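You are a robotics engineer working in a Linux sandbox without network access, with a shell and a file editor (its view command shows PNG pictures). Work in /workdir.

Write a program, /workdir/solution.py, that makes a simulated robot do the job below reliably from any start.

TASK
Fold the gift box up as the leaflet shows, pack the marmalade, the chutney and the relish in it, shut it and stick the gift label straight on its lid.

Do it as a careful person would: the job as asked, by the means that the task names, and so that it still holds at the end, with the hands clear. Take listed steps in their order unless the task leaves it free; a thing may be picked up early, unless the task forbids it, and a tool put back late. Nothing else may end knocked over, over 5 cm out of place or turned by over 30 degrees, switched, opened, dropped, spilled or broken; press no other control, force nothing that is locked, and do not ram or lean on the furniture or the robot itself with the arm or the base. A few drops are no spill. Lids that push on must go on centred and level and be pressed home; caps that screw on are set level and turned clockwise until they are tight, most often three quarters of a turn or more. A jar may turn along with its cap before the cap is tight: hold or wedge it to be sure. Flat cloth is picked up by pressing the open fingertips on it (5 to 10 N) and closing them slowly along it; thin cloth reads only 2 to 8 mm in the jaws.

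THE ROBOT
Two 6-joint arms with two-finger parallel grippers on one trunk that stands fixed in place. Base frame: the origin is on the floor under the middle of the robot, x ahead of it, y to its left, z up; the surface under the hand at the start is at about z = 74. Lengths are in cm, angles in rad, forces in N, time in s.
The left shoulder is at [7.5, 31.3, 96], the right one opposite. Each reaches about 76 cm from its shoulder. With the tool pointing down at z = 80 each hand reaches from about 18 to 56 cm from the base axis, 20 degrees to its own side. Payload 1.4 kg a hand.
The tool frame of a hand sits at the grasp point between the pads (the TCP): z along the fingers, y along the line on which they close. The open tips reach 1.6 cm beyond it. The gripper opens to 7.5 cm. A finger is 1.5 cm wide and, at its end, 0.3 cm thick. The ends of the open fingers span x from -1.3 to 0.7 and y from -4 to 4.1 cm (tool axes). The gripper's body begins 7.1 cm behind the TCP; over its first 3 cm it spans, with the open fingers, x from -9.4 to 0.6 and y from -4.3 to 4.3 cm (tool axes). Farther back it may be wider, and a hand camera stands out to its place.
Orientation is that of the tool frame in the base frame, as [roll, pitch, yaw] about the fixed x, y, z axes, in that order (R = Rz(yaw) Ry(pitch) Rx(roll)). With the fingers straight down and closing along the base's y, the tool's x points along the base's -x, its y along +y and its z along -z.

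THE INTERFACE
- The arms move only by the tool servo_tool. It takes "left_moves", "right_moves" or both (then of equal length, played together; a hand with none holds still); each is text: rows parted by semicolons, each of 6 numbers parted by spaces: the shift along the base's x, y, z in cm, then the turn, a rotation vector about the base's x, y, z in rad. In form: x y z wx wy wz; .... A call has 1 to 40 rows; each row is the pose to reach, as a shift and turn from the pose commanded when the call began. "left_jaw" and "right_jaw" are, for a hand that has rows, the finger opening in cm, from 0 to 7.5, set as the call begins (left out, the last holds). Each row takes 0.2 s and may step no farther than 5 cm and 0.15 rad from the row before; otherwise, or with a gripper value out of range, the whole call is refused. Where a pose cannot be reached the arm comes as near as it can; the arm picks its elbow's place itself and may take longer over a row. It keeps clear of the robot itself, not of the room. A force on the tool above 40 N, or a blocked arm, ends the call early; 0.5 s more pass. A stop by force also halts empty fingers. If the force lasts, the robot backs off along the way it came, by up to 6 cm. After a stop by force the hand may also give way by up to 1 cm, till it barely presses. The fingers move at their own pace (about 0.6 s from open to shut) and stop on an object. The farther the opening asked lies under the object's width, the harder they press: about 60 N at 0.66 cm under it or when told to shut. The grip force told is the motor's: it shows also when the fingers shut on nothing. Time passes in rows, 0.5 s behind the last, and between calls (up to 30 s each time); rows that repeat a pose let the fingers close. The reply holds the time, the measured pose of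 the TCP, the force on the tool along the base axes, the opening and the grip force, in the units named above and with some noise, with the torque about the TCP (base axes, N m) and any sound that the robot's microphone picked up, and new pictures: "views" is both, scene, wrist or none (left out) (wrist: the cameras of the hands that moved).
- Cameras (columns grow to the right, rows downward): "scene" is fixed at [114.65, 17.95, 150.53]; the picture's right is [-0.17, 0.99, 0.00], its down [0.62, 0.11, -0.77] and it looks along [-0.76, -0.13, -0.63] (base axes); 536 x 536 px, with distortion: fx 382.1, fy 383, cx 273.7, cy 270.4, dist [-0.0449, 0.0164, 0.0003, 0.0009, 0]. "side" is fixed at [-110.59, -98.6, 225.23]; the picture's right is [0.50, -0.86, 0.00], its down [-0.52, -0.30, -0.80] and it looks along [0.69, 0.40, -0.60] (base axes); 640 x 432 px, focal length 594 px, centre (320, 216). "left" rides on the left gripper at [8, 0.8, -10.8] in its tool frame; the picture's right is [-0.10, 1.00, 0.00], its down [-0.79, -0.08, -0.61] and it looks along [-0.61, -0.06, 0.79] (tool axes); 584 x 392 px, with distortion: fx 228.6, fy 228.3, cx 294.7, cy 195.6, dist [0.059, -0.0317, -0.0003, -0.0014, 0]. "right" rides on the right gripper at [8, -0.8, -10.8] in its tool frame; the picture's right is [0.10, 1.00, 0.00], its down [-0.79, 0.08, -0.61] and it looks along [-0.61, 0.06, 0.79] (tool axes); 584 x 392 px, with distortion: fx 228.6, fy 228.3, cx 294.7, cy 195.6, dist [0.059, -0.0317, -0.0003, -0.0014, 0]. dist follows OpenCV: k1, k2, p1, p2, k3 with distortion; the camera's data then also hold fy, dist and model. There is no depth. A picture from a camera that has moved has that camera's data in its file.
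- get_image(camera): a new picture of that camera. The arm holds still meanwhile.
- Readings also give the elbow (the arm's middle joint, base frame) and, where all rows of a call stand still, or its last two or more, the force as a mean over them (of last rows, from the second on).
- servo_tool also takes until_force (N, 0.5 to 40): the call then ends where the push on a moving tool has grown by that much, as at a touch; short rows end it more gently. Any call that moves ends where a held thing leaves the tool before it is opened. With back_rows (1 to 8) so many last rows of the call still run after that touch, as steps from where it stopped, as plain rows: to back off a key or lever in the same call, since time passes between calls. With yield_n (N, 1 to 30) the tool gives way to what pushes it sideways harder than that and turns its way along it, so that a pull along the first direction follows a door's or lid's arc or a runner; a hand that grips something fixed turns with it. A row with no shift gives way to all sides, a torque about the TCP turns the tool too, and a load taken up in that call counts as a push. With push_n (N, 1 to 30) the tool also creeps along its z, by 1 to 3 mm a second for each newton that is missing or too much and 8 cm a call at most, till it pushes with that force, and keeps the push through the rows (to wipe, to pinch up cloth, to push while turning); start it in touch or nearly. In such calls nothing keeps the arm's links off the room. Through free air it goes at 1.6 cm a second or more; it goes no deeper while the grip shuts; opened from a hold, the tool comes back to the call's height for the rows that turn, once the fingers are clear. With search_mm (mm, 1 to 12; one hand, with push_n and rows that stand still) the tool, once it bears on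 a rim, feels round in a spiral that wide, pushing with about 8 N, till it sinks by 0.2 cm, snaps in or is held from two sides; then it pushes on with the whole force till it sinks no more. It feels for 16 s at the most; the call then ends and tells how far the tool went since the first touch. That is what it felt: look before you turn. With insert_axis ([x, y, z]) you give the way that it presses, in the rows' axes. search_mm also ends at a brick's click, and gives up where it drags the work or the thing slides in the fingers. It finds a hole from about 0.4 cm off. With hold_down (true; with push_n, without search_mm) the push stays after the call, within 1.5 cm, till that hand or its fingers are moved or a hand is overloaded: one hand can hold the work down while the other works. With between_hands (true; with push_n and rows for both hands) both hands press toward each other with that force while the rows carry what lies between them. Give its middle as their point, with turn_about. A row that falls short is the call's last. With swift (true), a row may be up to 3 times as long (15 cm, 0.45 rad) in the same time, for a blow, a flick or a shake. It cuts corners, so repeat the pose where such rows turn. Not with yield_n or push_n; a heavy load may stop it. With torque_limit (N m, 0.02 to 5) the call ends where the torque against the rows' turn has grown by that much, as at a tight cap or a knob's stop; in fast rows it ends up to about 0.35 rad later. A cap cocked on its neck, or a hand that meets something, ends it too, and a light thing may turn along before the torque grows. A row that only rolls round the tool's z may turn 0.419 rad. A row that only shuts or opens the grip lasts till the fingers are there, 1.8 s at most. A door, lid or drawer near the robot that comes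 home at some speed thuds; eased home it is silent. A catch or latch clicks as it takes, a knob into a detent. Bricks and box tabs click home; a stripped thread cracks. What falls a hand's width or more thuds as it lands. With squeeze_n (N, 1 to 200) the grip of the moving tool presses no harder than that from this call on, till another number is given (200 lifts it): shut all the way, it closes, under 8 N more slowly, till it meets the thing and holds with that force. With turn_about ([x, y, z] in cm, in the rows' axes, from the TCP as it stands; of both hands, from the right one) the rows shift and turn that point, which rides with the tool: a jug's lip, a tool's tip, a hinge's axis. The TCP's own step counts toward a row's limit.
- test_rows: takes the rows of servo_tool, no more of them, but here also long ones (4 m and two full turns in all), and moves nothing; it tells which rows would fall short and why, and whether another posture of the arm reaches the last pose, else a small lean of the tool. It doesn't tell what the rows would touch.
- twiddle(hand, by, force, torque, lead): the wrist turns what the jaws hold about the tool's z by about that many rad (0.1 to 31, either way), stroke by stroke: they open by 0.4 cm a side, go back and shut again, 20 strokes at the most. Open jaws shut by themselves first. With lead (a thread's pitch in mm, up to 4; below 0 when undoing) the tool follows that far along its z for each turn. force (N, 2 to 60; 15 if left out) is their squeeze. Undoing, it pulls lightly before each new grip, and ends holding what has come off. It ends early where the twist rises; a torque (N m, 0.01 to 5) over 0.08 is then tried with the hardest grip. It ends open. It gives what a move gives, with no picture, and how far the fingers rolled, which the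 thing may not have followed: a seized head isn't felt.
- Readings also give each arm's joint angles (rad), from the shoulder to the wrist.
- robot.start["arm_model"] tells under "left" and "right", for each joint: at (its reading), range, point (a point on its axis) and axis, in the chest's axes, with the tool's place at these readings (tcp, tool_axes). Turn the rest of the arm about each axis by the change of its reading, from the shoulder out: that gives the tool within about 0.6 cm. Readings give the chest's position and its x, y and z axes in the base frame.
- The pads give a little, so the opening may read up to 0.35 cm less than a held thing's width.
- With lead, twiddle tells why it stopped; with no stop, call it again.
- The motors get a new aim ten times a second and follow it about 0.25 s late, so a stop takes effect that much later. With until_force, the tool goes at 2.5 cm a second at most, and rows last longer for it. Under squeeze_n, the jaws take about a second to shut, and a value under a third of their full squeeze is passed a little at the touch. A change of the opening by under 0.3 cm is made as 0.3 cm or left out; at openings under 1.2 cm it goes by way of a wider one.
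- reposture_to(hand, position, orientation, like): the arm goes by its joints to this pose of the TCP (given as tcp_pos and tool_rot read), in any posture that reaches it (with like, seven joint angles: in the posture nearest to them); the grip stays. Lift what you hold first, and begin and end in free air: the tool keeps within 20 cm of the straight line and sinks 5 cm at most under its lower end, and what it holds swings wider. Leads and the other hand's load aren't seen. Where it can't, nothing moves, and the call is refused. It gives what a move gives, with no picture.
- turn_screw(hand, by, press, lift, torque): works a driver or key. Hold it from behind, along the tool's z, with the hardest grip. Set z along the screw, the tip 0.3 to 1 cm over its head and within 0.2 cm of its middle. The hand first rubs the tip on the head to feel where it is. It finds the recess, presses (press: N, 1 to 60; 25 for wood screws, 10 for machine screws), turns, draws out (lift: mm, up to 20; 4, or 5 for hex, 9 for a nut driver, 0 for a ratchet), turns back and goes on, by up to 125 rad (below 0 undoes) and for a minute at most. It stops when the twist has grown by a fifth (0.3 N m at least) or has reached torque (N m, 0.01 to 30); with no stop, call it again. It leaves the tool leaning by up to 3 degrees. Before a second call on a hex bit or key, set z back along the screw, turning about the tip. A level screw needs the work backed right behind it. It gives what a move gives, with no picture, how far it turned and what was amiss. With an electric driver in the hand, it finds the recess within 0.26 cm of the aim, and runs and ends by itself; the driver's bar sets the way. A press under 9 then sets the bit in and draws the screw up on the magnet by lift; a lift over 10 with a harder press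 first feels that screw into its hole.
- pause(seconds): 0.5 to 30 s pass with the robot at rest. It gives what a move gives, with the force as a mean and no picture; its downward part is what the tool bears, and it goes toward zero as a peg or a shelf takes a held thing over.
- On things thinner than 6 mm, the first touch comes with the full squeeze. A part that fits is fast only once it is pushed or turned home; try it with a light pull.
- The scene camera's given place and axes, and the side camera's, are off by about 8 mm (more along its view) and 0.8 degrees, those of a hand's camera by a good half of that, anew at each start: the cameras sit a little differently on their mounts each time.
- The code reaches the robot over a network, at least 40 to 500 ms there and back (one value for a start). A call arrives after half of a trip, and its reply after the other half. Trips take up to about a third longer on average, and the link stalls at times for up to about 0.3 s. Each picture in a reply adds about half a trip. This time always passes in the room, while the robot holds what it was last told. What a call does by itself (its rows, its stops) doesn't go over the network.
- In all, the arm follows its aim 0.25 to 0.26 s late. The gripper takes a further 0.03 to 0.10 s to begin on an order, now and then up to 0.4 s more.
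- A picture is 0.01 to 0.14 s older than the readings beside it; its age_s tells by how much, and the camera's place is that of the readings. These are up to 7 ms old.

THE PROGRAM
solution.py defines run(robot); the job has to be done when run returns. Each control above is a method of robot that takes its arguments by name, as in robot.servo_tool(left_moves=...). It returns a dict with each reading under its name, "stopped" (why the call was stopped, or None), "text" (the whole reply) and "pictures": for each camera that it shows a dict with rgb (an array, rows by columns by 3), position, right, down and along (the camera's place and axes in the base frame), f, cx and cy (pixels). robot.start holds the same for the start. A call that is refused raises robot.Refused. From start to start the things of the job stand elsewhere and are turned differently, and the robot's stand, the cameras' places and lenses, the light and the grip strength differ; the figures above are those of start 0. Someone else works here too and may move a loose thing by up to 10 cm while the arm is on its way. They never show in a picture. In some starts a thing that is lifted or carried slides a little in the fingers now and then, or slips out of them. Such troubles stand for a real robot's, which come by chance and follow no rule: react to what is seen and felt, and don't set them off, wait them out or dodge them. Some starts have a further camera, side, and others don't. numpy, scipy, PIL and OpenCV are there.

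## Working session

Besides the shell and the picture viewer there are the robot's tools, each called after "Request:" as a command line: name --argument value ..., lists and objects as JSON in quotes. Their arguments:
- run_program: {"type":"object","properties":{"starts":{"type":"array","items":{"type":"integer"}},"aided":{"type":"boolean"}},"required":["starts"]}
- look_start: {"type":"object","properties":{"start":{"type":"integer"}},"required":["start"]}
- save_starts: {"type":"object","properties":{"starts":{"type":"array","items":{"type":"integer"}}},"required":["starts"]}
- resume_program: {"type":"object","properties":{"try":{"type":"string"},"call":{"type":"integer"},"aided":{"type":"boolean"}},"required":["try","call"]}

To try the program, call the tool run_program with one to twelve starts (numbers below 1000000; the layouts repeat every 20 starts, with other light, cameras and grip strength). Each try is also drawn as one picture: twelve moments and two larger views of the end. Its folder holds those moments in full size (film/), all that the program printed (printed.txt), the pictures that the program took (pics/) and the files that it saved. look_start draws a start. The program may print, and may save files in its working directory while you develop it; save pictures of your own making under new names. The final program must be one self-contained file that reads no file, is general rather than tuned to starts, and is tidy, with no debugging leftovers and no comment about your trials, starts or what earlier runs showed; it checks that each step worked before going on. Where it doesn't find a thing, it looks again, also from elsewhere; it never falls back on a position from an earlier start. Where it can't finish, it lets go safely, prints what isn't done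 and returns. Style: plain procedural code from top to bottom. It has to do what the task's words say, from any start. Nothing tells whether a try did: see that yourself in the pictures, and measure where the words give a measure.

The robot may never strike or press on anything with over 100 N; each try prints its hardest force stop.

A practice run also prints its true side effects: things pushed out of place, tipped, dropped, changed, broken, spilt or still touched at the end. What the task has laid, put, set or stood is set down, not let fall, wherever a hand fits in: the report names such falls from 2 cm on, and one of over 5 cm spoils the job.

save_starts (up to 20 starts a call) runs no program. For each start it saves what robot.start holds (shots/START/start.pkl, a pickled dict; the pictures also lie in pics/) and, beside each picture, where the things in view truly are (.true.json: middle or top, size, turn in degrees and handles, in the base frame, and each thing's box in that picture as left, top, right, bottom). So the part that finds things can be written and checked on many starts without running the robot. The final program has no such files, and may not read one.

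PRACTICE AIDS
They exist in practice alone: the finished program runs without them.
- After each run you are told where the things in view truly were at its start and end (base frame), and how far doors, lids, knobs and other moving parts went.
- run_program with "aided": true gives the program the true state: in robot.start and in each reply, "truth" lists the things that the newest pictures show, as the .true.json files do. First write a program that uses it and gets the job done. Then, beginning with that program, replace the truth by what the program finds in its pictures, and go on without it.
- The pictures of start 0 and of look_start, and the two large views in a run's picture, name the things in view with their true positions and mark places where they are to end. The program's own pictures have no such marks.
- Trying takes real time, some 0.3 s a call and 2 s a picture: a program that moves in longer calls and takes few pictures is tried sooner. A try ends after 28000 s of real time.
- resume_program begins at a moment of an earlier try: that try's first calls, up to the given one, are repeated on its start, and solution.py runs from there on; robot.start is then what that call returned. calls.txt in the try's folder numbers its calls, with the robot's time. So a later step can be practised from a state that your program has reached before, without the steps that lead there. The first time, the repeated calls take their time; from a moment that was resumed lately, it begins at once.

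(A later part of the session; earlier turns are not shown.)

```bash
cd /workdir && cat src/g_fold.py
```

```text
# ---------------------------------------------------------------- ways to fold

def attitudes():
    """Tool axes spread evenly from pointing down to pointing level."""
    k = np.arange(170) + 0.5
    tilt, toward = np.arccos(1 - k / 170), k * np.pi * (3 - 5 ** 0.5)
    return (turn(EZ, toward[:, None]) @ turn(EY, tilt[:, None]) @ turn(EZ, np.arange(0, 360, 15) * DEG - toward[:, None]) @ DOWN).reshape(-1, 3, 3)


ATTITUDES = attitudes()
STEEP = ATTITUDES[ATTITUDES[:, 2, 2] < -0.72][::5]
NAIL = np.array([0, 0, 1.35])
ON_BASE = [(x, y) for x in (-3.5, 0, 3.5) for y in (1, 4.5, 8)]
ON_FLAP = [(x, y) for x in (-4.5, -2, 1, 4) for y in (14.5, 15.7)]


def presses(hand, spots, scenes, force, level=CARD):
    """Poses in which the shut fingers press on spots of level card and are clear of everything in all scenes, and their room."""
    spots, axes = np.repeat([[x, y, level + 0.3] for x, y in spots], len(STEEP), 0), np.tile(STEEP, (len(spots), 1, 1))
    poses = placed(axes, apply(S['box'], spots), NAIL)
    spare = slack_of_reachable(hand, Step(poses, 0, -force * EZ, touch=lying()), alone=True)
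    spots, poses, spare = (part[spare > -0.3] for part in (spots, poses, spare))
    middles, now = body(hand, ik(hand, poses)[0], 0), panel_frames()
    for changes in scenes:
        moved = {name: frame for name, frame in panel_frames(changes).items() if not np.allclose(frame, now[name])}
        if 'box' in changes:
            step = Step(placed(poses[:, :3, :3], apply(changes['box'], spots), NAIL), 0, -force * EZ, TIP, changes, lying())
            spare = np.minimum(spare, slack_of_reachable(hand, step, spare > -0.3, True))
        elif moved:
            spare = np.minimum(spare, card_slack(middles, moved, ()))
    if not (spare > -0.3).any():
        raise Trouble('the %s hand has no room to hold the box' % hand)
    return Step(poses[spare > -0.3], 0, -force * EZ), spare[spare > -0.3]


def best_plans(hand, plans, costs, purpose, alone=True):
    spare = rate(hand, plans, alone)
    costs = tightness(spare).max(0) + tightness(spare).mean(0) + costs + 0.1 * S['retry'] * np.random.default_rng(S['retry']).random(len(plans))
    chosen(hand, plans, spare, costs, purpose)
    if spare.min(0).max() < -0.4:
        raise Trouble('the %s hand has no room to %s' % (hand, purpose))
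    return [(plans[k], costs[k]) for k in np.argsort(costs) if spare[:, k].min() >= -0.4][:12]


def hold_for(hand, rated, spots, force=18, level=CARD):
    """Picks the plan for a hand and the place of the other hand that go together best, holds the box down there and takes the hand to its start."""
    holder, scenes = other(hand), [step.folds for step in rated[0][0] if step.folds]
    if min(box_room(S['box'][None], changes) for changes in scenes) < min(0.3, box_room(S['box'][None]) - 0.1):
        raise Trouble('the card has no room to be folded')
    holds, spare = presses(holder, [(x, y * SIDE[holder]) for x, y in spots], scenes[::-1], force, level)
    balls = bodies(holder, holds)
    stays = (np.abs(holds.pose - S[holder]['goal'].pose) < [0.05, 0.05, 0.05, 0.5]).all((1, 2)) & S[holder]['holding']
    room = np.array([np.min([arms_slack(balls, bodies(hand, step)) for step in steps[::-2]], 0) for steps, _ in rated])
    spin = np.array([np.max([abs(np.cross(apply(step.pose, step.point) - apply(holds.pose, TIP), step.force)[:, 2]) for step in steps], 0) for steps, _ in rated])
    costs = 0.03 * spin + 0.04 * np.linalg.norm(apply(holds.pose, TIP) - S['box'][:3, 3], axis=1) + tightness(spare) + 3 * tightness(room / 5) + 0.7 * holds.pose[:, 2, 2] - stays + 99 * (room < 0) + [[cost] for _, cost in rated]
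    plan, hold = np.unravel_index(costs.argmin(), costs.shape)
    say('hold', holder, min(spare[hold], room[plan, hold]), Step(holds.pose[hold]), rated[plan][0][1])
    if room[plan, hold] < 0:
        raise Trouble('the hands have no room side by side')
    T, steps = holds.pose[hold], rated[plan][0]
    goals = {one: way for one, way, idle in [(holder, [Step(shift(2 * EZ) @ T)], stays[hold]), (hand, steps, S[hand]['laden'] or S[hand]['goal'] is steps[0])] if not idle}
    if goals:
        approach(goals)
    if holder in goals:
        move({holder: [Step(T), Step(T, force=holds.force)]}, pace=0.7, rest=0)
        S[holder]['holding'] = True
    return steps


def slide_box(target, force=7):
    """Slides the blank over the table under the fingertips of both hands."""
    start = S['box']
    scenes = [{'box': between(start, target, t)} for t in np.linspace(0.24, 1.2, 5)]  # the card creeps back under the fingers
    ways = {}
    for hand, s in SIDE.items():
        spots = [(x, s * y) for x in (-3.5, 0, 3.5) for y in ((7, 12, 15) if S['folds'][hand + ' outer'] < 5 else (6.5,))] + [(9, s * 12), (18, s * 12)] * bool(S['folds']['back'] + S['folds']['lid'] < 6)
        holds, spare = presses(hand, spots, scenes, force, LABEL_SEAT[2] if S['folds']['lid'] > 80 else CARD)
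        inmost = (s * apply(inv(start), bodies(hand, holds)[1])[..., 1] - RADII)[:, :-len(FOREARM)].min(1)
        T = holds.pose[np.argmin(tightness(spare) + tightness(inmost / 4) + 0.7 * holds.pose[:, 2, 2])]
        places = [apply(box @ inv(start) @ T, NAIL) for box in [start] + [scene['box'] for scene in scenes]]
        rub = [0.38 * force * (b - a) / (np.linalg.norm(b - a) + 0.05) for a, b in zip(places, places[1:])]
        ways[hand] = [Step(T), Step(T, force=-force * EZ)] + [Step(placed(T[:3, :3], p, NAIL), force=f - force * EZ) for p, f in zip(places, rub[:1] + rub)]
    approach({hand: [Step(shift(2 * EZ) @ way[0].pose)] for hand, way in ways.items()})
    move(ways, pace=0.6)
    for _ in range(1):
        move({hand: [S[hand]['goal']._replace(force=S[hand]['goal'].force + lag(hand) * [1.3, 1.3, 0])] for hand in SIDE})
    for hand in SIDE: probe(hand, "slide")
    note_box(target)
    move({hand: [Step(way[-1].pose), Step(shift(2.5 * EZ) @ way[-1].pose)] for hand, way in ways.items()}, rest=0)


def across(frame, tilt, lean, flip):
    """Tool axes that close across a crease: tilted in the sense of the fold, and leaning along the crease."""
    return frame[:3, :3] @ folded(tilt) @ turn(EX, lean * DEG) @ turn(EZ, flip * np.pi / 2) @ DOWN


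def pad_end(lean, flip, half):
    """The lowest point of a pad; half is its distance from the jaws' middle toward the panel's free edge."""
    return np.array([0.6 * np.sign(lean * flip), -flip * half, 1.6])


def pinch_up(hand, name, places):
    """Starts a fold in a panel that lies on the table: one fingertip stands before the edge, the other behind the crease; they close, and the hand tips over."""
    frame, rest, length = crease(name), S['folds'][name] * DEG, panel_length(name)
    span = length * np.cos(rest)
    jaw, tilt = min(7.5, span + 1.2), 37 - S['folds'][name] * ('inner' in name)
    touch, gap = lying(0.8), (jaw - span) / 2

    def plan(place, lean, flip):
        heel, toe = pad_end(lean, flip, -jaw / 2), pad_end(lean, flip, jaw / 2)

        def step(point, out, height, tilt, down=0):
            return Step(placed(across(frame, tilt, lean, flip), apply(frame, [out, place, height - CARD / 2]), point), jaw, -down * EZ, point, None, touch)
        return [step(toe, span + gap + 0.2, 2 + length * np.sin(rest), -4), step(toe, span + gap, 1, -4), step(toe, span + gap, 0, -4), step(toe, span + gap, 0, -4, 5),
                step(heel, -gap, CARD, -2.5, 15), step(heel, -gap, 0.4, tilt / 2, 18), step(heel, -gap, 0.4, tilt, 15), step(heel, -gap, 1, tilt), step(heel, -gap, 4.4, tilt / 2)]
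    choices = [(place, lean, flip) for place in places for lean in range(-30, 31, 6) for flip in (1, -1)]
    steps = best_plans(hand, [plan(*choice) for choice in choices], [0.01 * abs(lean) for _, lean, _ in choices], 'pinch the ' + name)[0][0]
    approach({hand: steps})
    miss = ZERO
    for _ in range(4):
        move({hand: [step._replace(pose=shift(miss) @ step.pose) for step in steps[1:4]]}, pace=0.4, rest=0)
        log('toe', -frame[:3, :3].T @ (lag(hand) - miss))
        if abs((lag(hand) - miss) @ frame[:3, 0]) < 0.22:
            break
        miss = miss + 0.8 * (lag(hand) - miss) * [1, 1, 0]
    toe, heel = steps[3].point, steps[4].point
    stand = placed(steps[4].pose[:3, :3], [*apply(where(hand), toe)[:2], TABLE], toe)
    move({hand: [Step(stand, jaw, -20 * EZ, (2 * heel + toe) / 3)]}, pace=0.3)
    set_jaw(hand, span - 0.6, 1, squeeze_n=12)
    heel = heel * [1, opening(hand) / jaw, 1]
    foot = np.minimum(apply(where(hand), heel), [np.inf, np.inf, TABLE + 0.4])
    move({hand: [step._replace(pose=placed(step.pose[:3, :3], foot, heel), jaw=span - 0.6, point=heel) for step in steps[5:7]]}, rest=0)
    log('gaps %.2f %.2f foot %.2f' % (2 * abs(heel[1]), opening(hand), apply(inv(frame), foot)[0]))
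    set_jaw(hand, 7.5, squeeze_n=200)
    move({hand: [step._replace(jaw=7.5) for step in steps[7:]]}, pace=1.5, spin=0.08, rest=0)
    note_fold(name, S['folds'][name] + tilt)


def scoop(name, stance, jaw, tilt, angle, push=1, out=0, up=0):
    """The step in which the outer finger of the open hand bears on a panel's edge or, once the panel leans away, on its back."""
    place, lean, flip = stance
    frame, length = crease(name), panel_length(name)
    depth = np.interp(angle, [55, 85, 120], [np.clip((length * np.sin(S['folds'][name] * DEG) - 0.35) / np.cos(tilt * DEG), 0.3, 1.8), 2.4, 1.8])
    tip = folded(angle) @ [length, place, -CARD / 2] - depth * folded(max(angle, 90 + tilt)) @ EX + out * EX + up * folded(tilt) @ EZ
    force = push * frame[:3, :3] @ folded(angle) @ [-np.interp(angle - tilt, [30, 70], [3, 0]), 0, resistance(name, angle) / np.hypot(*tip[::2])]
    point = pad_end(lean, flip, jaw / 2)
    return Step(placed(across(frame, tilt, lean, flip), apply(frame, tip), point), jaw, force, point, {name: angle}, lying() + (name,))


def scoop_to(name, stance, jaw, first, last, end):
    rest = S['folds'][name]
    return ([scoop(name, stance, jaw, first, rest, 0, out, up) for out, up in [(1, 2.5), (1, 0), (0.1, 0)]]
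            + [scoop(name, stance, jaw, np.interp(angle, [60, 90], [first, last]), angle) for angle in np.linspace(rest, end, int((end - rest) / 14) + 2)])


def stances(places, most=33):
    return [(place, lean, flip) for place in places for lean in np.linspace(-most, most, 7) for flip in (1, -1)]


def sweep_over(hand, name, places, end):
    """Folds a panel whose edge is off the table far over, and lets it come back gently."""
    rest = rest_after(name, end)

    def plan(stance, first, last):
        back = [scoop(name, stance, 3.5, last, rest + part * (end - rest), part) for part in (0.75, 0.5, 0.25)]
        return scoop_to(name, stance, 3.5, first, last, end) + back + [scoop(name, stance, 3.5, last, rest, 0, 1, up) for up in (0, 5)]
    choices = [(stance, first, last) for stance in stances(places) for first, last in [(-8, 0), (-15, -15), (-22, -10), (-30, -15)]]
    steps = hold_for(hand, best_plans(hand, [plan(*choice) for choice in choices], [0.006 * abs(stance[1]) + 0.05 * first for stance, first, _ in choices], 'fold the ' + name), ON_BASE)
    low = [step for step in steps[1:-5] if step.folds[name] < max(65, S['folds'][name] + 1)]
    move({hand: low}, pace=0.4)
    follow(hand, steps[1 + len(low):-5] + steps[-6:-5], pace=0.5); show(hand)
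    move({hand: steps[-5:]}, rest=0)
    note_fold(name, end)


def take_up(hand, name, places, course, spots=None):
    """Raises a panel whose edge is off the table till the fingers can grip it, and carries it through a list of folds."""
    upright = panel_frames({name: 90})[name]

    def plan(stance, first):
        grip = scoop(name, stance, 4.5, 0, 90, 0, 2.1)

        def carried(folds, jaw=0, back=0):
            T = panel_frames(folds)[name] @ inv(upright) @ grip.pose @ shift([0, 0, -back])
            return Step(T, jaw, carrying_force(folds, name, T[:3, 3]) * (jaw == 0), ZERO, folds, grip.touch)
        return (scoop_to(name, stance, 4.5, first, 0, 90) + [scoop(name, stance, 1.5, 0, 90)] + [carried(folds) for folds in [{name: 90}] + course]
                + [carried(course[-1], 3.5), carried(course[-1], 3.5, 3.5)])
    choices = [(stance, first) for stance in stances(places) for first in (-22, -15, -8, -1)]
    rated = best_plans(hand, [plan(*choice) for choice in choices], [0.004 * abs(stance[1]) + 0.04 * first for stance, first in choices], 'raise the ' + name)
    split = -len(course) - 2
    steps = hold_for(hand, [(steps[:split] if spots else steps, cost) for steps, cost in rated], ON_BASE)
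    steps = next(whole for whole, _ in rated if whole[0] is steps[0])
    play(hand, steps[1:split], pace=0.4)
    set_jaw(hand, 0, 1); probe(hand, 'grip')
    S['worn'][name] = 30
    S[hand]['laden'] = True
    if spots:
        hold_for(hand, [(steps[split - 1:], 0)], spots)
    move({hand: steps[split:-2]}); show(hand)
    S[hand]['laden'] = False
    set_jaw(hand, 3.5, 1)
    S['folds'].update(course[-1])
    move({hand: steps[-2:]}, rest=0)


def carrying_force(folds, held, point):
    """The push at a point of the held panel that keeps the first of the folds against its crease, with a little pull away from the crease."""
    name = next(iter(folds))
    frame, torque = crease(name, folds), resistance(name, folds[name])
    if name != held:
        point, torque = crease(held, folds)[:3, 3], torque - resistance(held, folds[held], 90)
    arm = apply(inv(frame), point) * [1, 0, 1]
    return frame[:3, :3] @ (np.cross(-EY, arm) * torque / (arm @ arm) + unit(arm))


def attitude_chain(spares):
    """The cheapest smooth chain of attitudes through stations; each of spares gives the room at its station for the attitudes wanted."""
    turns = np.zeros((len(ATTITUDES), 1))
    chains, costs, least = np.zeros((1, 0), int), np.zeros(1), np.full(1, 9.0)
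    for spare_at in spares:
        spare = spare_at(turns.min(1) < 0.5)
        total = costs + np.where(turns < 0.5, 2 * turns ** 2, 1e9)
        kept = np.argsort(total.min(1) + tightness(spare))[:np.clip((spare > -1).sum(), 1, 300)]
        before = total.argmin(1)[kept]
        chains, costs, least = np.c_[chains[before], kept], total[kept, before] + tightness(spare[kept]), np.minimum(least[before], spare[kept])
        turns = np.arccos(np.clip((ATTITUDES.reshape(-1, 9) @ ATTITUDES[kept].reshape(-1, 9).T - 1) / 2, -1, 1))
    best = np.argmin(costs + len(spares) * tightness(least))
    return least[best], ATTITUDES[chains[best]]


def push_plan(hand, name, end, course, alone=True):
    """The start, the way there and the way back for a fingertip that folds an upright panel. For each angle, course gives the point of the flat blank on whose back it bears, and the other folds that yield meanwhile."""
    rest, back = S['folds'][name], rest_after(name, end)
    angles, sense = np.linspace(rest, end, int(abs(end - rest) / 18) + 2), np.sign(end - rest)

    def step(finger, R, angle, torque=0, gap=0):
        point, folds = course(angle)
        touched = min(PANELS, key=lambda panel: outside(PANELS[panel].corners, np.array(point)))
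        T, radius = panel_frames({name: angle, **folds})[touched], (point - PANELS[name].hinge[:2]) @ PANELS[name].out[:2]
        reach = 0.3 + np.abs(T[:3, 2] @ R)[..., :2] @ [0.3, 0.15 * (finger == 0)]
        nail = NAIL + 2.65 * finger * EY
        at = apply(T, [*point, CARD / 2]) - np.multiply.outer(reach + gap + CARD / 2, sense * T[:3, 2])
        return Step(placed(R, np.maximum(at, [-np.inf, -np.inf, TABLE + 1.4]), nail), 5 * abs(finger), torque / radius * T[:3, 2], nail, {name: angle, **folds}, () if gap else (touched,))

    def room(finger, angle, gap, wanted):
        spare = slack_of_reachable(hand, step(finger, ATTITUDES, angle, gap=gap), wanted, alone)
        spare, bearing, folds = np.minimum(spare, 4 * spare), step(finger, ATTITUDES, angle), course(angle)[1]
        for sway in [{fold: folds[fold] + off} for fold in folds for off in (-7, 7)] or [{}]:
            spare = np.minimum(spare, slack_of_reachable(hand, bearing._replace(folds={name: angle, **sway}), spare > -0.25, alone))
        return spare
    plans = []
    for finger in (0, 1, -1):
        plans.append(attitude_chain([partial(room, finger, angle, np.interp(angle, [50, 110], [1.5, 0.8])) for angle in angles]) + (finger,))
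        if plans[-1][0] > 0.1:
            break
    spare, chain, finger = max(plans, key=lambda plan: plan[0])
    steps = [step(finger, R, angle, resistance(name, angle)) for R, angle in zip(chain, angles)]
    say('push %d' % finger, hand, spare, steps[0], steps[len(steps) // 2], steps[-1])
    if spare < -0.4:
        raise Trouble('the %s hand has no room to fold the %s' % (hand, name))
    way = [(R, angle) for R, angle in zip(chain, angles) if sense * (angle - back) > -18][::-1]
    return (step(finger, chain[0], rest, gap=1.5), steps,
            [step(finger, R, angle, sense * max(sense * resistance(name, angle, end), 0)) for R, angle in way] + [step(finger, *way[-1], gap=0.8)])


def push_over(hand, name, end, course):
    start, forth, back = push_plan(hand, name, end, course)
    hold_for(hand, [([start] + forth, 0)], ON_BASE + [(0, 13)])
    move({hand: forth[:4]}, pace=0.6, rest=0); show(hand)
    move({hand: forth[4:]}, pace=0.6, rest=2); show(hand)
    move({hand: back}, spin=0.06, rest=0)
    note_fold(name, end)


def fold_ear(hand, name):
    """The finger bears low and far out, for a new crease is stiffer than the wall's; the wall first rises under the push and then sags."""
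    wall = PANELS[name].parent
    rest, now, most = S['folds'][name], S['folds'][wall], min(S['most'][wall], 77)
    risen = np.interp(rest, [0, 20, 40], [0.7 * most + 0.3 * now + 9, now + 6, now])

    def course(angle):
        lean = np.interp((angle - rest) / (157 - rest), [0, 0.15, 0.5, 1], [now, risen, risen - 3, min(now, most - 15)])
        return (PANELS[wall].hinge[0] + PANELS[wall].out[0] * np.interp(angle, [0, 60], [2.25, 2.5]), np.interp(angle, [60, 110], [13.5, 13]) * SIDE[hand]), {wall: lean}
    push_over(hand, name, 157, course)


def push_back_wall(hand):
    push_over(hand, 'back', 146, lambda _: ((11, 6 * SIDE[hand]), {}))


def raise_side(hand):
    """Slips a finger under the front edge of a side's inner wall and swings the whole side up, without bending it any further."""
    outer, inner, s = hand + ' outer', hand + ' inner', SIDE[hand]
    jaw, end = 5.5, 94

    def plan(tilt, yaw):
        R = S['box'][:3, :3] @ turn(EZ, -s * yaw * DEG) @ turn(EY, -tilt * DEG) @ turn(EZ, s * np.pi / 2) @ DOWN

        def step(angle, bend=0, ahead=0.6, up=0):
            folds = {outer: angle, inner: S['folds'][inner] + bend}
            edge = apply(panel_frames(folds)[inner], [-5.15, s * np.interp(angle, [0, 60], [22, 21]), 0])
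            point = np.array([0.6, -np.sign(R[2, 1]) * jaw / 2, 1.6 - np.interp(angle, [20, 60], [under / -R[2, 2], 2.4])])
            return Step(placed(R, edge + S['box'][:3, :3] @ [ahead, 0, up], point), jaw, ZERO, point, folds, (inner,))
        return ([step(start, 0, -2, 3), step(start, 0, -2), step(start)] + [step(angle, 16) for angle in np.linspace(start + 5, end, 7)]
                + [step(angle, 8) for angle in (70, 55)] + [step(38), step(36, 0, -3)])
    start, under = S['folds'][outer], np.clip(apply(panel_frames()[inner], [0, s * 22, 0])[2] - TABLE - 0.6 - 0.15 * (S['retry'] % 2), 0.25, 1.5)
    choices = [(tilt, yaw) for tilt in (42, 47, 52) for yaw in range(-24, 25, 8)]
    rated = best_plans(hand, [plan(*choice) for choice in choices], [0.01 * abs(yaw) - 0.02 * tilt for tilt, yaw in choices], 'raise its side')
    steps = hold_for(hand, rated, ON_BASE)
    for k in range(1, 10, 2):
        move({hand: steps[k:k + 2]}, pace=0.5)
    show(hand)
    move({hand: steps[11:]}, pace=0.5)
    note_fold(outer, end - 12)


def wall_grip(name, stance, angle, jaw, out=0, down=0):
    """The step in which the fingers reach over a wall from its top."""
    place, lean, flip = stance
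    frame, double = crease(name), name.endswith('outer')
    tip = apply(frame, folded(angle) @ [3.3 + out, place, 0.33 * double])
    return Step(placed(across(frame, angle - 90, lean, flip), tip, TIP), jaw, -down * EZ, TIP, {name: angle}, tuple(panel for panel in PANELS if panel.split()[0] == name.split()[0] and 'wing' not in panel))


def carry_box(hand, target):
    """Takes the box by the finished wall on the hand's side, slides it to a pose and keeps hold of it there."""
    start = S['box']

    def plan(stance):
        steps = [wall_grip(hand + ' outer', stance, 90, *part) for part in [(4, 5), (4, 0), (0, 0, 1.5)]]
        return steps + [steps[-1]._replace(pose=box @ inv(start) @ steps[-1].pose, folds={'box': box}) for box in (between(start, target, t) for t in (0.33, 0.67, 1))]
    choices = stances((-2, 0, 2), 42)
    steps = best_plans(hand, [plan(stance) for stance in choices], [0.005 * abs(stance[1]) for stance in choices], 'take the box')[0][0]
    approach({hand: steps})
    move({hand: steps[1:2]})
    set_jaw(hand, 0, 1, squeeze_n=30)
    check(0.4 < opening(hand) < 1.6, 'the wall is not in the hand'); probe(hand, 'wall')
    move({hand: steps[2:] + [steps[-1]._replace(force=-7 * EZ)]})
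    note_box(target)


def ear_hold(hand):
    """Steps that lay a finger's back edge across the back ear of the hand's side and draw the back wall upright by it, till the other finger bears on the front ear."""
    ears, s = (hand + ' back ear', hand + ' front ear'), SIDE[hand]

    def plan(lean, swing):
        R = across(crease('front'), 0, s * lean, -s) @ turn(unit([1, 0, -1]), s * swing * DEG)
        jaw = 2.8 * np.cos(swing * DEG) - 1
        edge = np.array([-1.8, -s * (jaw / 2 + 0.3), 0.25])

        def step(part, down=0, ahead=0, inward=0, height=0):
            folds = {name: S['folds'][name] + part * (end - S['folds'][name]) for name, end in [('back', 92), (ears[0], 90)]}
            at = apply(panel_frames(folds)[ears[0]], [10.9, 13.6 * s, CARD / 2])
            return Step(placed(R, at + height * EZ, edge), jaw, S['box'][:3, :3] @ [-ahead, -s * inward, -down], edge, {**folds, 'front': 90, 'lid': min(S['folds']['lid'], -1)}, ears)
        return [step(0, height=2.5), step(0), step(0, 7)] + [step(part, 7, 1.5) for part in (0.2, 0.4, 0.6, 0.8, 1)] + [step(1, 8, 4.5), step(1, 17, 1, 1.5)]
    choices = [(lean, swing) for lean in range(18, 43, 6) for swing in (0, 10, 20, 30)]
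    return best_plans(hand, [plan(*choice) for choice in choices], [0.01 * (swing - lean) for lean, swing in choices], 'hold the walls up')[0][0]


def hold_walls_up(hand):
    """Sets the front and back walls upright and keeps them so with one hand."""
    helper, drawing = other(hand), ear_hold(hand)
    rest = S['folds']['front']
    plans = [[wall_grip('front', stance, *part) for part in [(rest, 4.5, 5), (rest, 4.5), (91, 0), (91, 3), (91, 3, 5)]] for stance in stances((3 * SIDE[hand], 4.5 * SIDE[hand]))]
    room = np.array([min(arms_slack(bodies(helper, steps[k]), bodies(hand, drawing[-1])) for k in (2, 4)) for steps in plans])
    steps = best_plans(helper, plans, 3 * tightness(room / 3), 'take the front wall')[0][0]
    approach({helper: steps})
    move({helper: steps[1:2]})
    set_jaw(helper, 0, 1, squeeze_n=30)
    move({helper: steps[2:3]})
    S['folds']['front'] = 90
    travel({hand: drawing})
    move({hand: drawing[1:3]}, pace=0.4); probe(hand, 'landed')
    move({hand: drawing[3:]}, pace=0.4); probe(hand, 'drawn')
    S['folds'].update({'back': 90, hand + ' back ear': 90})
    set_jaw(helper, 3, 1, squeeze_n=200)
    move({helper: steps[4:]}, rest=0)


def roll_over(hand):
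    """Takes the half-raised side between the open fingers from outside, pushes it upright and turns its inner wall down. Then the hand grips both walls and leans inward, which shears the inner one down till its tabs click."""
    outer, top, inner = (hand + part for part in (' outer', ' top', ' inner'))
    frame, touch = crease(outer), (outer, top, inner, hand + ' front ear', hand + ' back ear')
    bent, firm = np.interp(roll(hand), [35, 90], [0, 1]), locked(other(hand))
    clear = apply(inv(frame) @ panel_frames()[inner], [0, 20.2 * SIDE[hand], -1.6]) + [3.1 + 2.5 * bent, 0, -3.1 - bent]

    def plan(first, last, lean, flip):
        def step(out, height, tilt, jaw, wall=90, rolled=180, push=0, down=0):
            point, place = np.array([0, -flip * max(jaw, 0.95) / 2, 1.6]), np.interp(rolled, [110, 140], [first, last])
            folds = {outer: wall, top: rolled / 2, inner: rolled / 2} if wall else None
            return Step(placed(across(frame, tilt, lean, flip), apply(frame, [out, place, height]), point), jaw, -push * frame[:3, 0] - down * EZ, point, folds, touch if wall else ())
        return [step(*clear[::2], -45, 4.4, 0, 0), step(5.5, 4.6 - bent, -45, 4.4, 70, 25, 1), step(2.8, 5 - bent, -45, 4.4, 82, 25, 1.5), step(0.9, 5.1 - bent / 2, -42, 4.4, 90, 50, 3, 2),
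                step(0.5, 5 - bent / 2, -25, 4.4, 90, 85, 2.5, 2), step(0.4, 4.6 - bent / 2, -10, 4.4, 90, 110, 2, 3), step(0.4, 3.5, -4, 4.4, 90, 140, 1.5, 4), step(0.14, 3.7, 0, 0, down=2),
                step(0.35, 5.5, 0, 1.4), step(0.14, 5.5, 0, 0)] + [step(0.14, 5.2, tilt, 0, down=9) for tilt in (18, 25 + 7 * firm)] + [step(0.6, 5.5, 4, 2), step(1.2, 6, 0, 4), step(1.2, 9, 0, 4)]
    choices = [(first, last, lean, flip) for first, last in [(0, 0), (0, 1.5), (0, -1.5), (1, -1), (-1, 1)] for lean in range(-42, 43, 6) for flip in (1, -1)]
    steps = best_plans(hand, [plan(*choice) for choice in choices], [0.004 * abs(lean) + 0.03 * abs(first - last) for first, last, lean, _ in choices], 'roll its side over', firm)[0][0]
    S[hand]['clicked'] = False
    travel({hand: steps})
    move({hand: steps[1:7]}, pace=0.4); show(hand)
    check(lag(hand)[2] > -1.5, 'the fingers are caught on top of the wall')
    move({hand: steps[7:8]}, rest=3); probe(hand)
    if firm:
        park(other(hand))
    for step in 4 * steps[8:12]:
        if not S[hand]['clicked']:
            move({hand: [step]}, rest=1 + 2 * (step.jaw != S[hand]['goal'].jaw)); probe(hand)
    show(hand)
    play(hand, steps[12:], spin=0.05, rest=0)
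    S[hand]['clicked'] |= S['folds'][outer] > 80 or not S['robot']
    S['folds'].update(steps[-1].folds)


def raise_back(hand):
    """Takes the lid's flap, and by it swings the lid and the back wall as far over as there is room."""
    course = [dict(back=a, tuck=b) for a, b in [(20, 70), (50, 45), (80, 20), (110, -10), (142, -48), (153, -60), (130, -35), (105, -15), (85, 0)]]
    take_up(hand, 'tuck', SIDE[hand] * np.array([0, 3, 5.5]), [folds for folds in course if folds['back'] < 150 or box_room(S['box'][None], folds) > 0.3], ON_FLAP)
    S['folds'].update(back=68, lid=8, tuck=-16)


def push_held(hand, name, end, points):
    """Bends a panel while the other hand has hold of the box, at the first of the points where there is room."""
    try:
        start, forth, back = push_plan(hand, name, end, lambda _: (points[0], {}), False)
    except Trouble:
        if not points[1:]:
            raise
        return push_held(hand, name, end, points[1:])
    travel({hand: [start]})
    play_on = partial(against_grip if name == 'tuck' else play, hand)
    play_on(forth, pace=0.6); show(hand)
    play_on(back, spin=0.06, rest=0)
    note_fold(name, end)


def close_side(hand):
    """Rolls a half-raised side over the ears, while the other hand keeps the walls upright and the box in its place."""
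    holder = other(hand)
    if locked(holder):
        carry_box(holder, S['box'])
    else:
        hold_walls_up(holder)
    if S['folds']['lid'] > -8:
        push_held(hand, 'lid', -50, [(21.5, place * SIDE[holder]) for place in (6, 3, 0)])
    survey([hand])
    check(min(S['folds']['front'], S['folds']['back']) > 80, 'the walls are not upright')
    roll_over(hand)
```

```bash
cd /workdir && cat src/h_pack.py src/i_shut.py src/j_label.py
```

```text
# ---------------------------------------------------------------- packing

IN_JAR = np.array([-0.2, 0, 0.5])


def jar_plan(hand, name, lean, spot=None):
    """Steps that reach down over a jar where it stands, or else on a spot of the box's floor, and their cost."""
    block = S['blocks'].pop(name)
    top = apply(S['box'], [*spot, CARD + JAR_HEIGHT]) if spot else block.pose[:3, 3]
    wide, rise = (5.2 + 0.5 * (spot is None), 7) if in_box(top) else (7.5, 4)
    plans = [[Step(placed(R, top + height * EZ, IN_JAR), wide) for height in (rise, 0.5, -1.3)] for R in turn(EZ, np.arange(0, 360, 10) * DEG) @ turn(EY, -lean * DEG) @ DOWN]
    rolls = ik(hand, np.array([where(hand)] + [steps[0].pose for steps in plans]))[0][:, 5]
    try:
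        return best_plans(hand, plans, 0.004 * lean + 0.02 * abs(rolls[1:] - rolls[0]), 'move a jar')[0]
    finally:
        S['blocks'][name] = block


def jar_lean(hand, name, spot):
    """The hand has to lean alike at both ends of the way, or the jar is set down askew."""
    costs = {}
    for lean in (0, 12, 24, 32, 38, 45):
        with suppress(Trouble):
            costs[lean] = jar_plan(hand, name, lean)[1] + jar_plan(hand, name, lean, spot)[1]
    return min(costs, key=costs.get, default=0)


def seek_jar(hand, name):
    """Looks anew for a jar and for the things about it."""
    top, views = S['blocks'][name].pose[:3, 3], []
    for away, spread in [([-2, 0, 24], 16), ([-8, 8 * SIDE[hand], 36], 30)]:
        views.append(look_at(hand, top, away))
        tray, fit = find_tray(views)
        if fit > 0.35:
            note_tray(tray)
        found = {jar: find_jar(views, jar, top[:2], spread) for jar in JARS if not packed(jar) or jar == name}
        for jar, (seen, fit) in found.items():
            if fit > 0.4:
                note_jar(jar, seen[:2, 3])
        if found[name][1] > 0.4:
            return
    raise Trouble('the %s is not to be found' % name)


def reach_for_jar(hand, name, lean):
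    """Takes the open hand over a jar, wherever that now stands, and gives the steps down to it."""
    for _ in range(3):
        block, steps = S['blocks'][name], jar_plan(hand, name, lean)[0]
        travel({hand: steps})
        if not S['robot']:
            return steps
        seen, fit = find_jar([look(hand)], name, block.pose[:2, 3], 3)
        off = (seen - block.pose)[:3, 3] * [1, 1, 0]; log('jar', off, fit, seen[:2, 3] - TRUTH[name]['centre'][:2] if name in TRUTH else '')
        if fit > 0.35 and np.linalg.norm(off) < 1.2:
            return [step._replace(pose=shift(off) @ step.pose) for step in steps]
        seek_jar(hand, name)
    raise Trouble('the %s does not stay in its place' % name)


def holds_jar(hand):
    return abs(opening(hand) - 2 * JAR_RADIUS + 0.2) < 0.4


def set_jar_down(hand, steps):
    move({hand: [step._replace(jaw=0) for step in steps[1:]] + [Step(steps[-1].pose, 0, -2.5 * EZ)]}, pace=0.7); probe(hand, 'put')
    S[hand]['laden'] = False
    check(holds_jar(hand), 'the jar has slipped from the hand')
    move({hand: [Step(steps[-1].pose)]}, rest=0)
    set_jaw(hand, steps[-1].jaw, 1)
    move({hand: steps[1::-1]}, rest=0)


def pack_jar(hand, name, spot):
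    """Takes a jar and stands it on a spot of the box's floor; if it can't get there, it is put back."""
    lean = jar_lean(hand, name, spot)
    take = reach_for_jar(hand, name, lean)
    S['blocks'][name] = jar_block(ZERO)
    try:
        move({hand: take[1:]})
        set_jaw(hand, 0, 1, squeeze_n=200); probe(hand, 'jar')
        check(holds_jar(hand), 'the %s is not in the hand' % name)
        S[hand]['laden'] = True
        move({hand: [Step(shift(6 * EZ) @ take[-1].pose)]}, rest=0)
        for _ in range(3):
            put = jar_plan(hand, name, lean, spot)[0]
            carry(hand, put, ZERO)
            if box_unmoved([hand]):
                break
            survey([other(hand)])
        set_jar_down(hand, put)
    finally:
        if S[hand]['laden'] and holds_jar(hand):
            carry(hand, take, ZERO)
            set_jar_down(hand, take)
        note_jar(name, apply(where(hand), IN_JAR)[:2])


# ---------------------------------------------------------------- shutting the lid

ON_LID = ('lid', 'tuck', 'left wing', 'right wing')
BEHIND = [(6.7, y) for y in (0, 2, 4, 6)]


def side_grip(hand, stance, depth, jaw, folds):
    """The step in which the fingers reach over the crease of the lid's wing."""
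    place, lean, flip = stance
    frame = crease(hand + ' wing', folds)
    return Step(placed(across(frame, -90, lean, flip), apply(frame, [-depth, place, 0]), TIP), jaw, ZERO, TIP, folds, ON_LID)


def side_stances(hand):
    return [(-SIDE[hand] * place, SIDE[hand] * lean, flip) for place in (6.2, 7.2) for lean in range(-56, 57, 8) for flip in (1, -1)]


def take_lid(hand):
    """Reaches past a flat wing, sets the lid upright and grips it; gives the step to let go."""
    def plan(stance, depth):
        return [side_grip(hand, stance, reach, 5.5, {'lid': angle}) for reach, angle in [(-7, S['folds']['lid']), (depth, S['folds']['lid']), (depth, 0), (-7, 0)]]
    choices = [(stance, depth) for stance in side_stances(hand) for depth in (1.3, 1.8, 2.4) if abs(stance[1]) < 25 * depth]
    steps = best_plans(hand, [plan(*choice) for choice in choices], [0.008 * abs(stance[1]) - 0.2 * depth for stance, depth in choices], 'take the lid')[0][0]
    approach({hand: steps})
    move({hand: steps[1:3]})
    set_jaw(hand, 0, 1, squeeze_n=40); probe(hand, 'lid')
    S['folds']['lid'] = 0
    check(opening(hand) > 0.08, 'the lid is not in the hand')
    return steps[3]


def against_grip(hand, steps, **options):
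    """Takes a hand through steps while the other one, if it grips the lid, takes up its push."""
    grip = S[other(hand)]['goal']
    move({hand: steps, other(hand): [grip._replace(force=-step.force * busy(other(hand)), point=apply(inv(grip.pose) @ step.pose, step.point)) for step in steps]}, **options)


def clamp_wing(hand):
    """One finger takes a wing round its crease till it and the lid lie between the fingers, which press them together; gives the step to let go."""
    name, jaw, radius = hand + ' wing', 6.5, 4
    frame, rest = crease(name), S['folds'][name]

    def plan(place, lean, flip):
        nail = NAIL + flip * (jaw / 2 + 0.15) * EY

        def step(angle, gap=0, out=0):
            force = frame[:3, :3] @ folded(angle) @ EZ * resistance(name, angle) / radius
            return Step(placed(across(frame, -90, lean, flip), apply(frame, folded(angle) @ [radius + out, place, -0.4 - gap]), nail), jaw, force, nail, {name: angle}, () if gap else ON_LID)
        return ([step(rest, 2.5, 3 * (rest < 60)), step(rest, 2)] + [step(angle) for angle in np.linspace(rest, 128, 8)]
                + [side_grip(hand, (place, lean, flip), depth, wide, {name: 175}) for depth, wide in [(2.5, jaw), (-3, 4.5)]])
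    choices = side_stances(hand)
    steps = best_plans(hand, [plan(*stance) for stance in choices], [0.004 * abs(stance[1]) for stance in choices], 'fold its wing')[0][0]
    approach({hand: steps})
    against_grip(hand, steps[1:-1], pace=0.5)
    set_jaw(hand, 0, 1, squeeze_n=25); probe(hand, 'clamp')
    check(opening(hand) > 0.4, 'the wing is not folded onto the lid')
    S['folds'][name] = 175
    return steps[-1]


def leave_lid(hand, step):
    set_jaw(hand, step.jaw, 1, squeeze_n=200)
    move({hand: [step]}, rest=0)
    S['folds'][hand + ' wing'] = min(S['folds'][hand + ' wing'], 102)


def crease_flaps(hand):
    """Creases the wings so sharply that they go into the box by themselves, and the flap so that it will still press on the front wall. One hand always holds the lid."""
    helper, flat = other(hand), S['folds'][hand + ' wing'] < 15
    away = (take_lid if flat else clamp_wing)(hand)
    if flat or S['folds'][helper + ' wing'] < 90:
        helper_away = clamp_wing(helper)
        if flat:
            leave_lid(hand, away)
            away = clamp_wing(hand)
        leave_lid(helper, helper_away)
    if S['folds']['tuck'] < 48:
        push_held(helper, 'tuck', 120, [(27.3, place * SIDE[helper]) for place in (-1, 2, 5)])
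    leave_lid(hand, away)


def shut_lid(hand):
    """One fingertip bends the flap in while the other bears on the lid; so they lead the flap in behind the front wall, and the second one presses the lid home. The other hand stands behind the box."""
    lid, tuck, radius = S['folds']['lid'], S['folds']['tuck'], 3.6

    def plan(place, lean, flip, reach, early):
        span = -reach * EX - folded(115) @ [radius, 0, -CARD / 2] - CARD / 2 * EZ
        jaw, slant = np.linalg.norm(span), 140 + np.arctan2(span[2], span[0]) / DEG

        def on_flap(angle, bend, tilt, extra=0, gap=0):
            frame, point = crease('tuck', {'lid': angle}), pad_end(lean, flip, -jaw / 2)
            push = (resistance('tuck', bend) / radius + extra) * folded(bend) @ EZ
            push[2] = resistance('lid', angle) / 11
            tip = apply(frame, folded(bend) @ [radius, place, -CARD / 2 - gap])
            return Step(placed(across(frame, tilt - 90 - angle, lean, flip), tip, point), jaw, frame[:3, :3] @ push, point, {'lid': angle, 'tuck': bend}, () if gap else ON_LID)

        def on_lid(angle, wide, tilt, down, gap=0):
            frame, point = crease('tuck', {'lid': angle}), pad_end(lean, flip, wide / 2)
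            tip = apply(frame, [-reach, place, -CARD / 2 - gap])
            return Step(placed(across(frame, tilt - 90 - angle, lean, flip), tip, point), wide, -down * EZ, point, {'lid': angle, 'tuck': 100}, ON_LID + ('front',))
        ready = max(lid, 48)
        return ([on_flap(lid, tuck, slant - early, gap=2.5)] + [on_flap(*part) for part in np.linspace([lid, tuck, slant - early], [max(lid, 42), max(tuck, 85), slant], 5)]
                + [on_flap(angle, bend, slant + (angle - 50) / 2, extra) for angle, bend, extra in [(ready, 115, 0), (ready, 115, 2.5), (max(lid, 57), 115, 2.5), (65, 114, 2), (71, 107, 0)]]
                + [on_lid(73, jaw + 1.3, slant + 5, 2), on_lid(76, 7.2, 12, 3), on_lid(91, 7.2, 8, 4), on_lid(91, 7.2, 8, 8), on_lid(91, 7.2, 8, 0, 3)])
    choices = [(*stance, reach, early) for stance in stances((-2, 0, 2), 39) for reach in (3, 4.4) for early in (0, 20)]
    steps = best_plans(hand, [plan(*choice) for choice in choices], [0.01 * abs(choice[1] + 26 * SIDE[hand]) for choice in choices], 'shut the lid')[0][0]
    approach({hand: steps})
    move({hand: steps[1:6]}, pace=0.7, rest=0); show(hand)
    S['folds'].update(steps[5].folds)
    hold_for(hand, [(steps[5:], 0)], BEHIND, 0, 4.3)
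    move({hand: steps[6:8]}, pace=0.5); show(hand)
    move({hand: steps[8:11]}, pace=0.5, rest=0); show(hand)
    play(hand, steps[11:-1], pace=0.5); show(hand)
    move({hand: steps[-1:]}, rest=0)
    S['folds'].update(lid=91, tuck=90)


def press_lid(hand):
    start, forth, _ = push_plan(hand, 'lid', 91, lambda _: ((21.5, 0), {}))
    approach({hand: [start] + forth})
    move({hand: forth + [forth[-1]._replace(force=-8 * EZ)]}, pace=0.5); show(hand)
    S['folds'].update(lid=91, tuck=90)


# ---------------------------------------------------------------- the label

LABEL_SEAT = np.array([0.15, -2.2, 6.62])
PEEL_EDGE = pose(turn(EZ, np.pi), [-1.5, 0, 0])


def label_grip(label, stance, jaw, out=0, up=0, back=0):
    """The step in which the fingers reach over the near end of a label."""
    tilt, lean, flip = stance
    frame = label @ PEEL_EDGE
    tip = apply(frame, [out, 0, up] + (1.1 + back) * folded(tilt) @ EZ)
    return Step(placed(across(frame, tilt, lean, flip), tip, pad_end(lean, flip, 0)), jaw, touch=('lid',))


def seek_label(hand):
    for away in ([-2, 0, 18], [-4, 0, 32], [-2, 0, 18]):
        label = S['blocks']['feeder'].pose
        views = [look_at(hand, label[:3, 3], away)]
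        label, fit = find_label(views, label); log('label', fit)
        if fit > 0.4:
            return note_label(label)
        label, fit = find_feeder(views)
        if fit > 0.5:
            note_label(label)
    raise Trouble('the label is not to be found')


def take_label(hand):
    if S['robot']:
        seek_label(hand)

    def plan(stance):
        grip = partial(label_grip, S['blocks']['feeder'].pose, stance)
        return [grip(3.5, back=4), grip(3.5), grip(0, -0.5, 3), grip(0, -1.5, 8)]
    choices = [(tilt, lean, flip) for tilt in (-45, -53, -60, -68) for lean in (-20, -10, 0, 10, 20) for flip in (1, -1)]
    plans = [plan(stance) for stance in choices]
    steps = best_plans(hand, plans, [0.01 * tilt + 0.012 * abs(lean) for tilt, lean, _ in choices], 'take the label')[0][0]
    S['nip'] = next(stance for stance, plan in zip(choices, plans) if plan is steps)[1:]
    travel({hand: steps})
    move({hand: steps[1:2]}, pace=0.6); probe(hand, 'at')
    set_jaw(hand, 0, 1, squeeze_n=200); probe(hand, 'shut')
    S[hand]['laden'] = True
    move({hand: steps[2:]}, pace=0.5)


def label_in_hand(hand):
    """How the label lies against where it is meant to in the fingers, as the other hand's camera sees it."""
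    meant = where(hand) @ inv(label_grip(np.eye(4), (-90, *S['nip']), 0).pose)
    for aside in (6, 14) if S['robot'] else ():
        S['tag'] = ('hover', meant); view = look_at(other(hand), meant[:3, 3], [0, -aside * SIDE[hand], 20]); S['tag'] = None
        off, fit = find_label([view._replace(pose=inv(meant) @ view.pose)], np.eye(4)); log('hover', off[:2, 3], heading(off) / DEG, fit)
        if fit > 0.35:
            return off
    check(False, 'the label is not in the hand')
    return np.eye(4)


def laying_plan(hand, off):
    """Steps that set the label's far end on the lid, lay it down and let go of it."""
    def plan(tilt):
        grip, slopes = partial(label_grip, S['box'] @ shift(LABEL_SEAT) @ inv(off), (tilt, *S['nip'])), np.array([1, 1, 0.5, 0]) * (90 + tilt) * DEG
        return [grip(0, 5.75 * (np.cos(a) - 1), 5.75 * np.sin(a) + up) for a, up in zip(slopes, (3, 0, 0, 0))] + [grip(1, up=0.3), grip(1, up=0.3, out=4)]
    tilts = range(-80, -44, 7)
    return best_plans(hand, [plan(tilt) for tilt in tilts], [0.01 * tilt for tilt in tilts], 'lay the label')[0][0]


def stick_label(hand):
    helper = other(hand)
    above = Step(shift(2 * EZ) @ laying_plan(hand, np.eye(4))[0].pose)
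    carry(hand, [above], 6 * EZ); label_now('above')
    off = label_in_hand(hand)
    if not box_unmoved([helper]):
        survey([helper])
    steps = laying_plan(hand, off)
    holds, spare = presses(helper, [LABEL_SEAT[:2] + [0.8, 0]], [], 8, LABEL_SEAT[2])
    room = np.min([arms_slack(bodies(helper, holds), bodies(hand, step)) for step in steps[3:]], 0)
    T = holds.pose[np.argmin(tightness(spare) + 3 * tightness(room / 3) + 0.7 * holds.pose[:, 2, 2])]
    move({hand: steps[:4]}, pace=0.4); label_now('laid')
    travel({helper: [Step(shift(2 * EZ) @ T)]})
    move({helper: [Step(T), Step(T, force=holds.force)]}, pace=0.5)
    S[hand]['laden'] = False
    move({hand: steps[4:]}, pace=0.4)
    park(hand)
    dabs = [Step(shift(1.8 * EZ) @ T)]
    for x, y in [(2.8, -1.7), (2.8, 1.7), (0, 1.7), (0, -1.7), (-2.8, -1.7), (-2.8, 1.7)]:
        at = shift(S['box'][:3, :3] @ [x - 0.8, y, 0]) @ T
        dabs += [Step(shift(1.8 * EZ) @ at), Step(at)] + [Step(at, force=holds.force)] * 2 + [Step(at), Step(shift(1.8 * EZ) @ at)]
    move({helper: dabs}); label_now('done')
    S['stuck'] = True


def labelled():
    label, fit = find_label([view for view in S['views'] if view.name in SIDE], S['box'] @ shift(LABEL_SEAT))
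    log('labelled', fit, inbox(label[:3, 3]), heading(inv(S['box']) @ label) / DEG)
    return fit > 0.4
```

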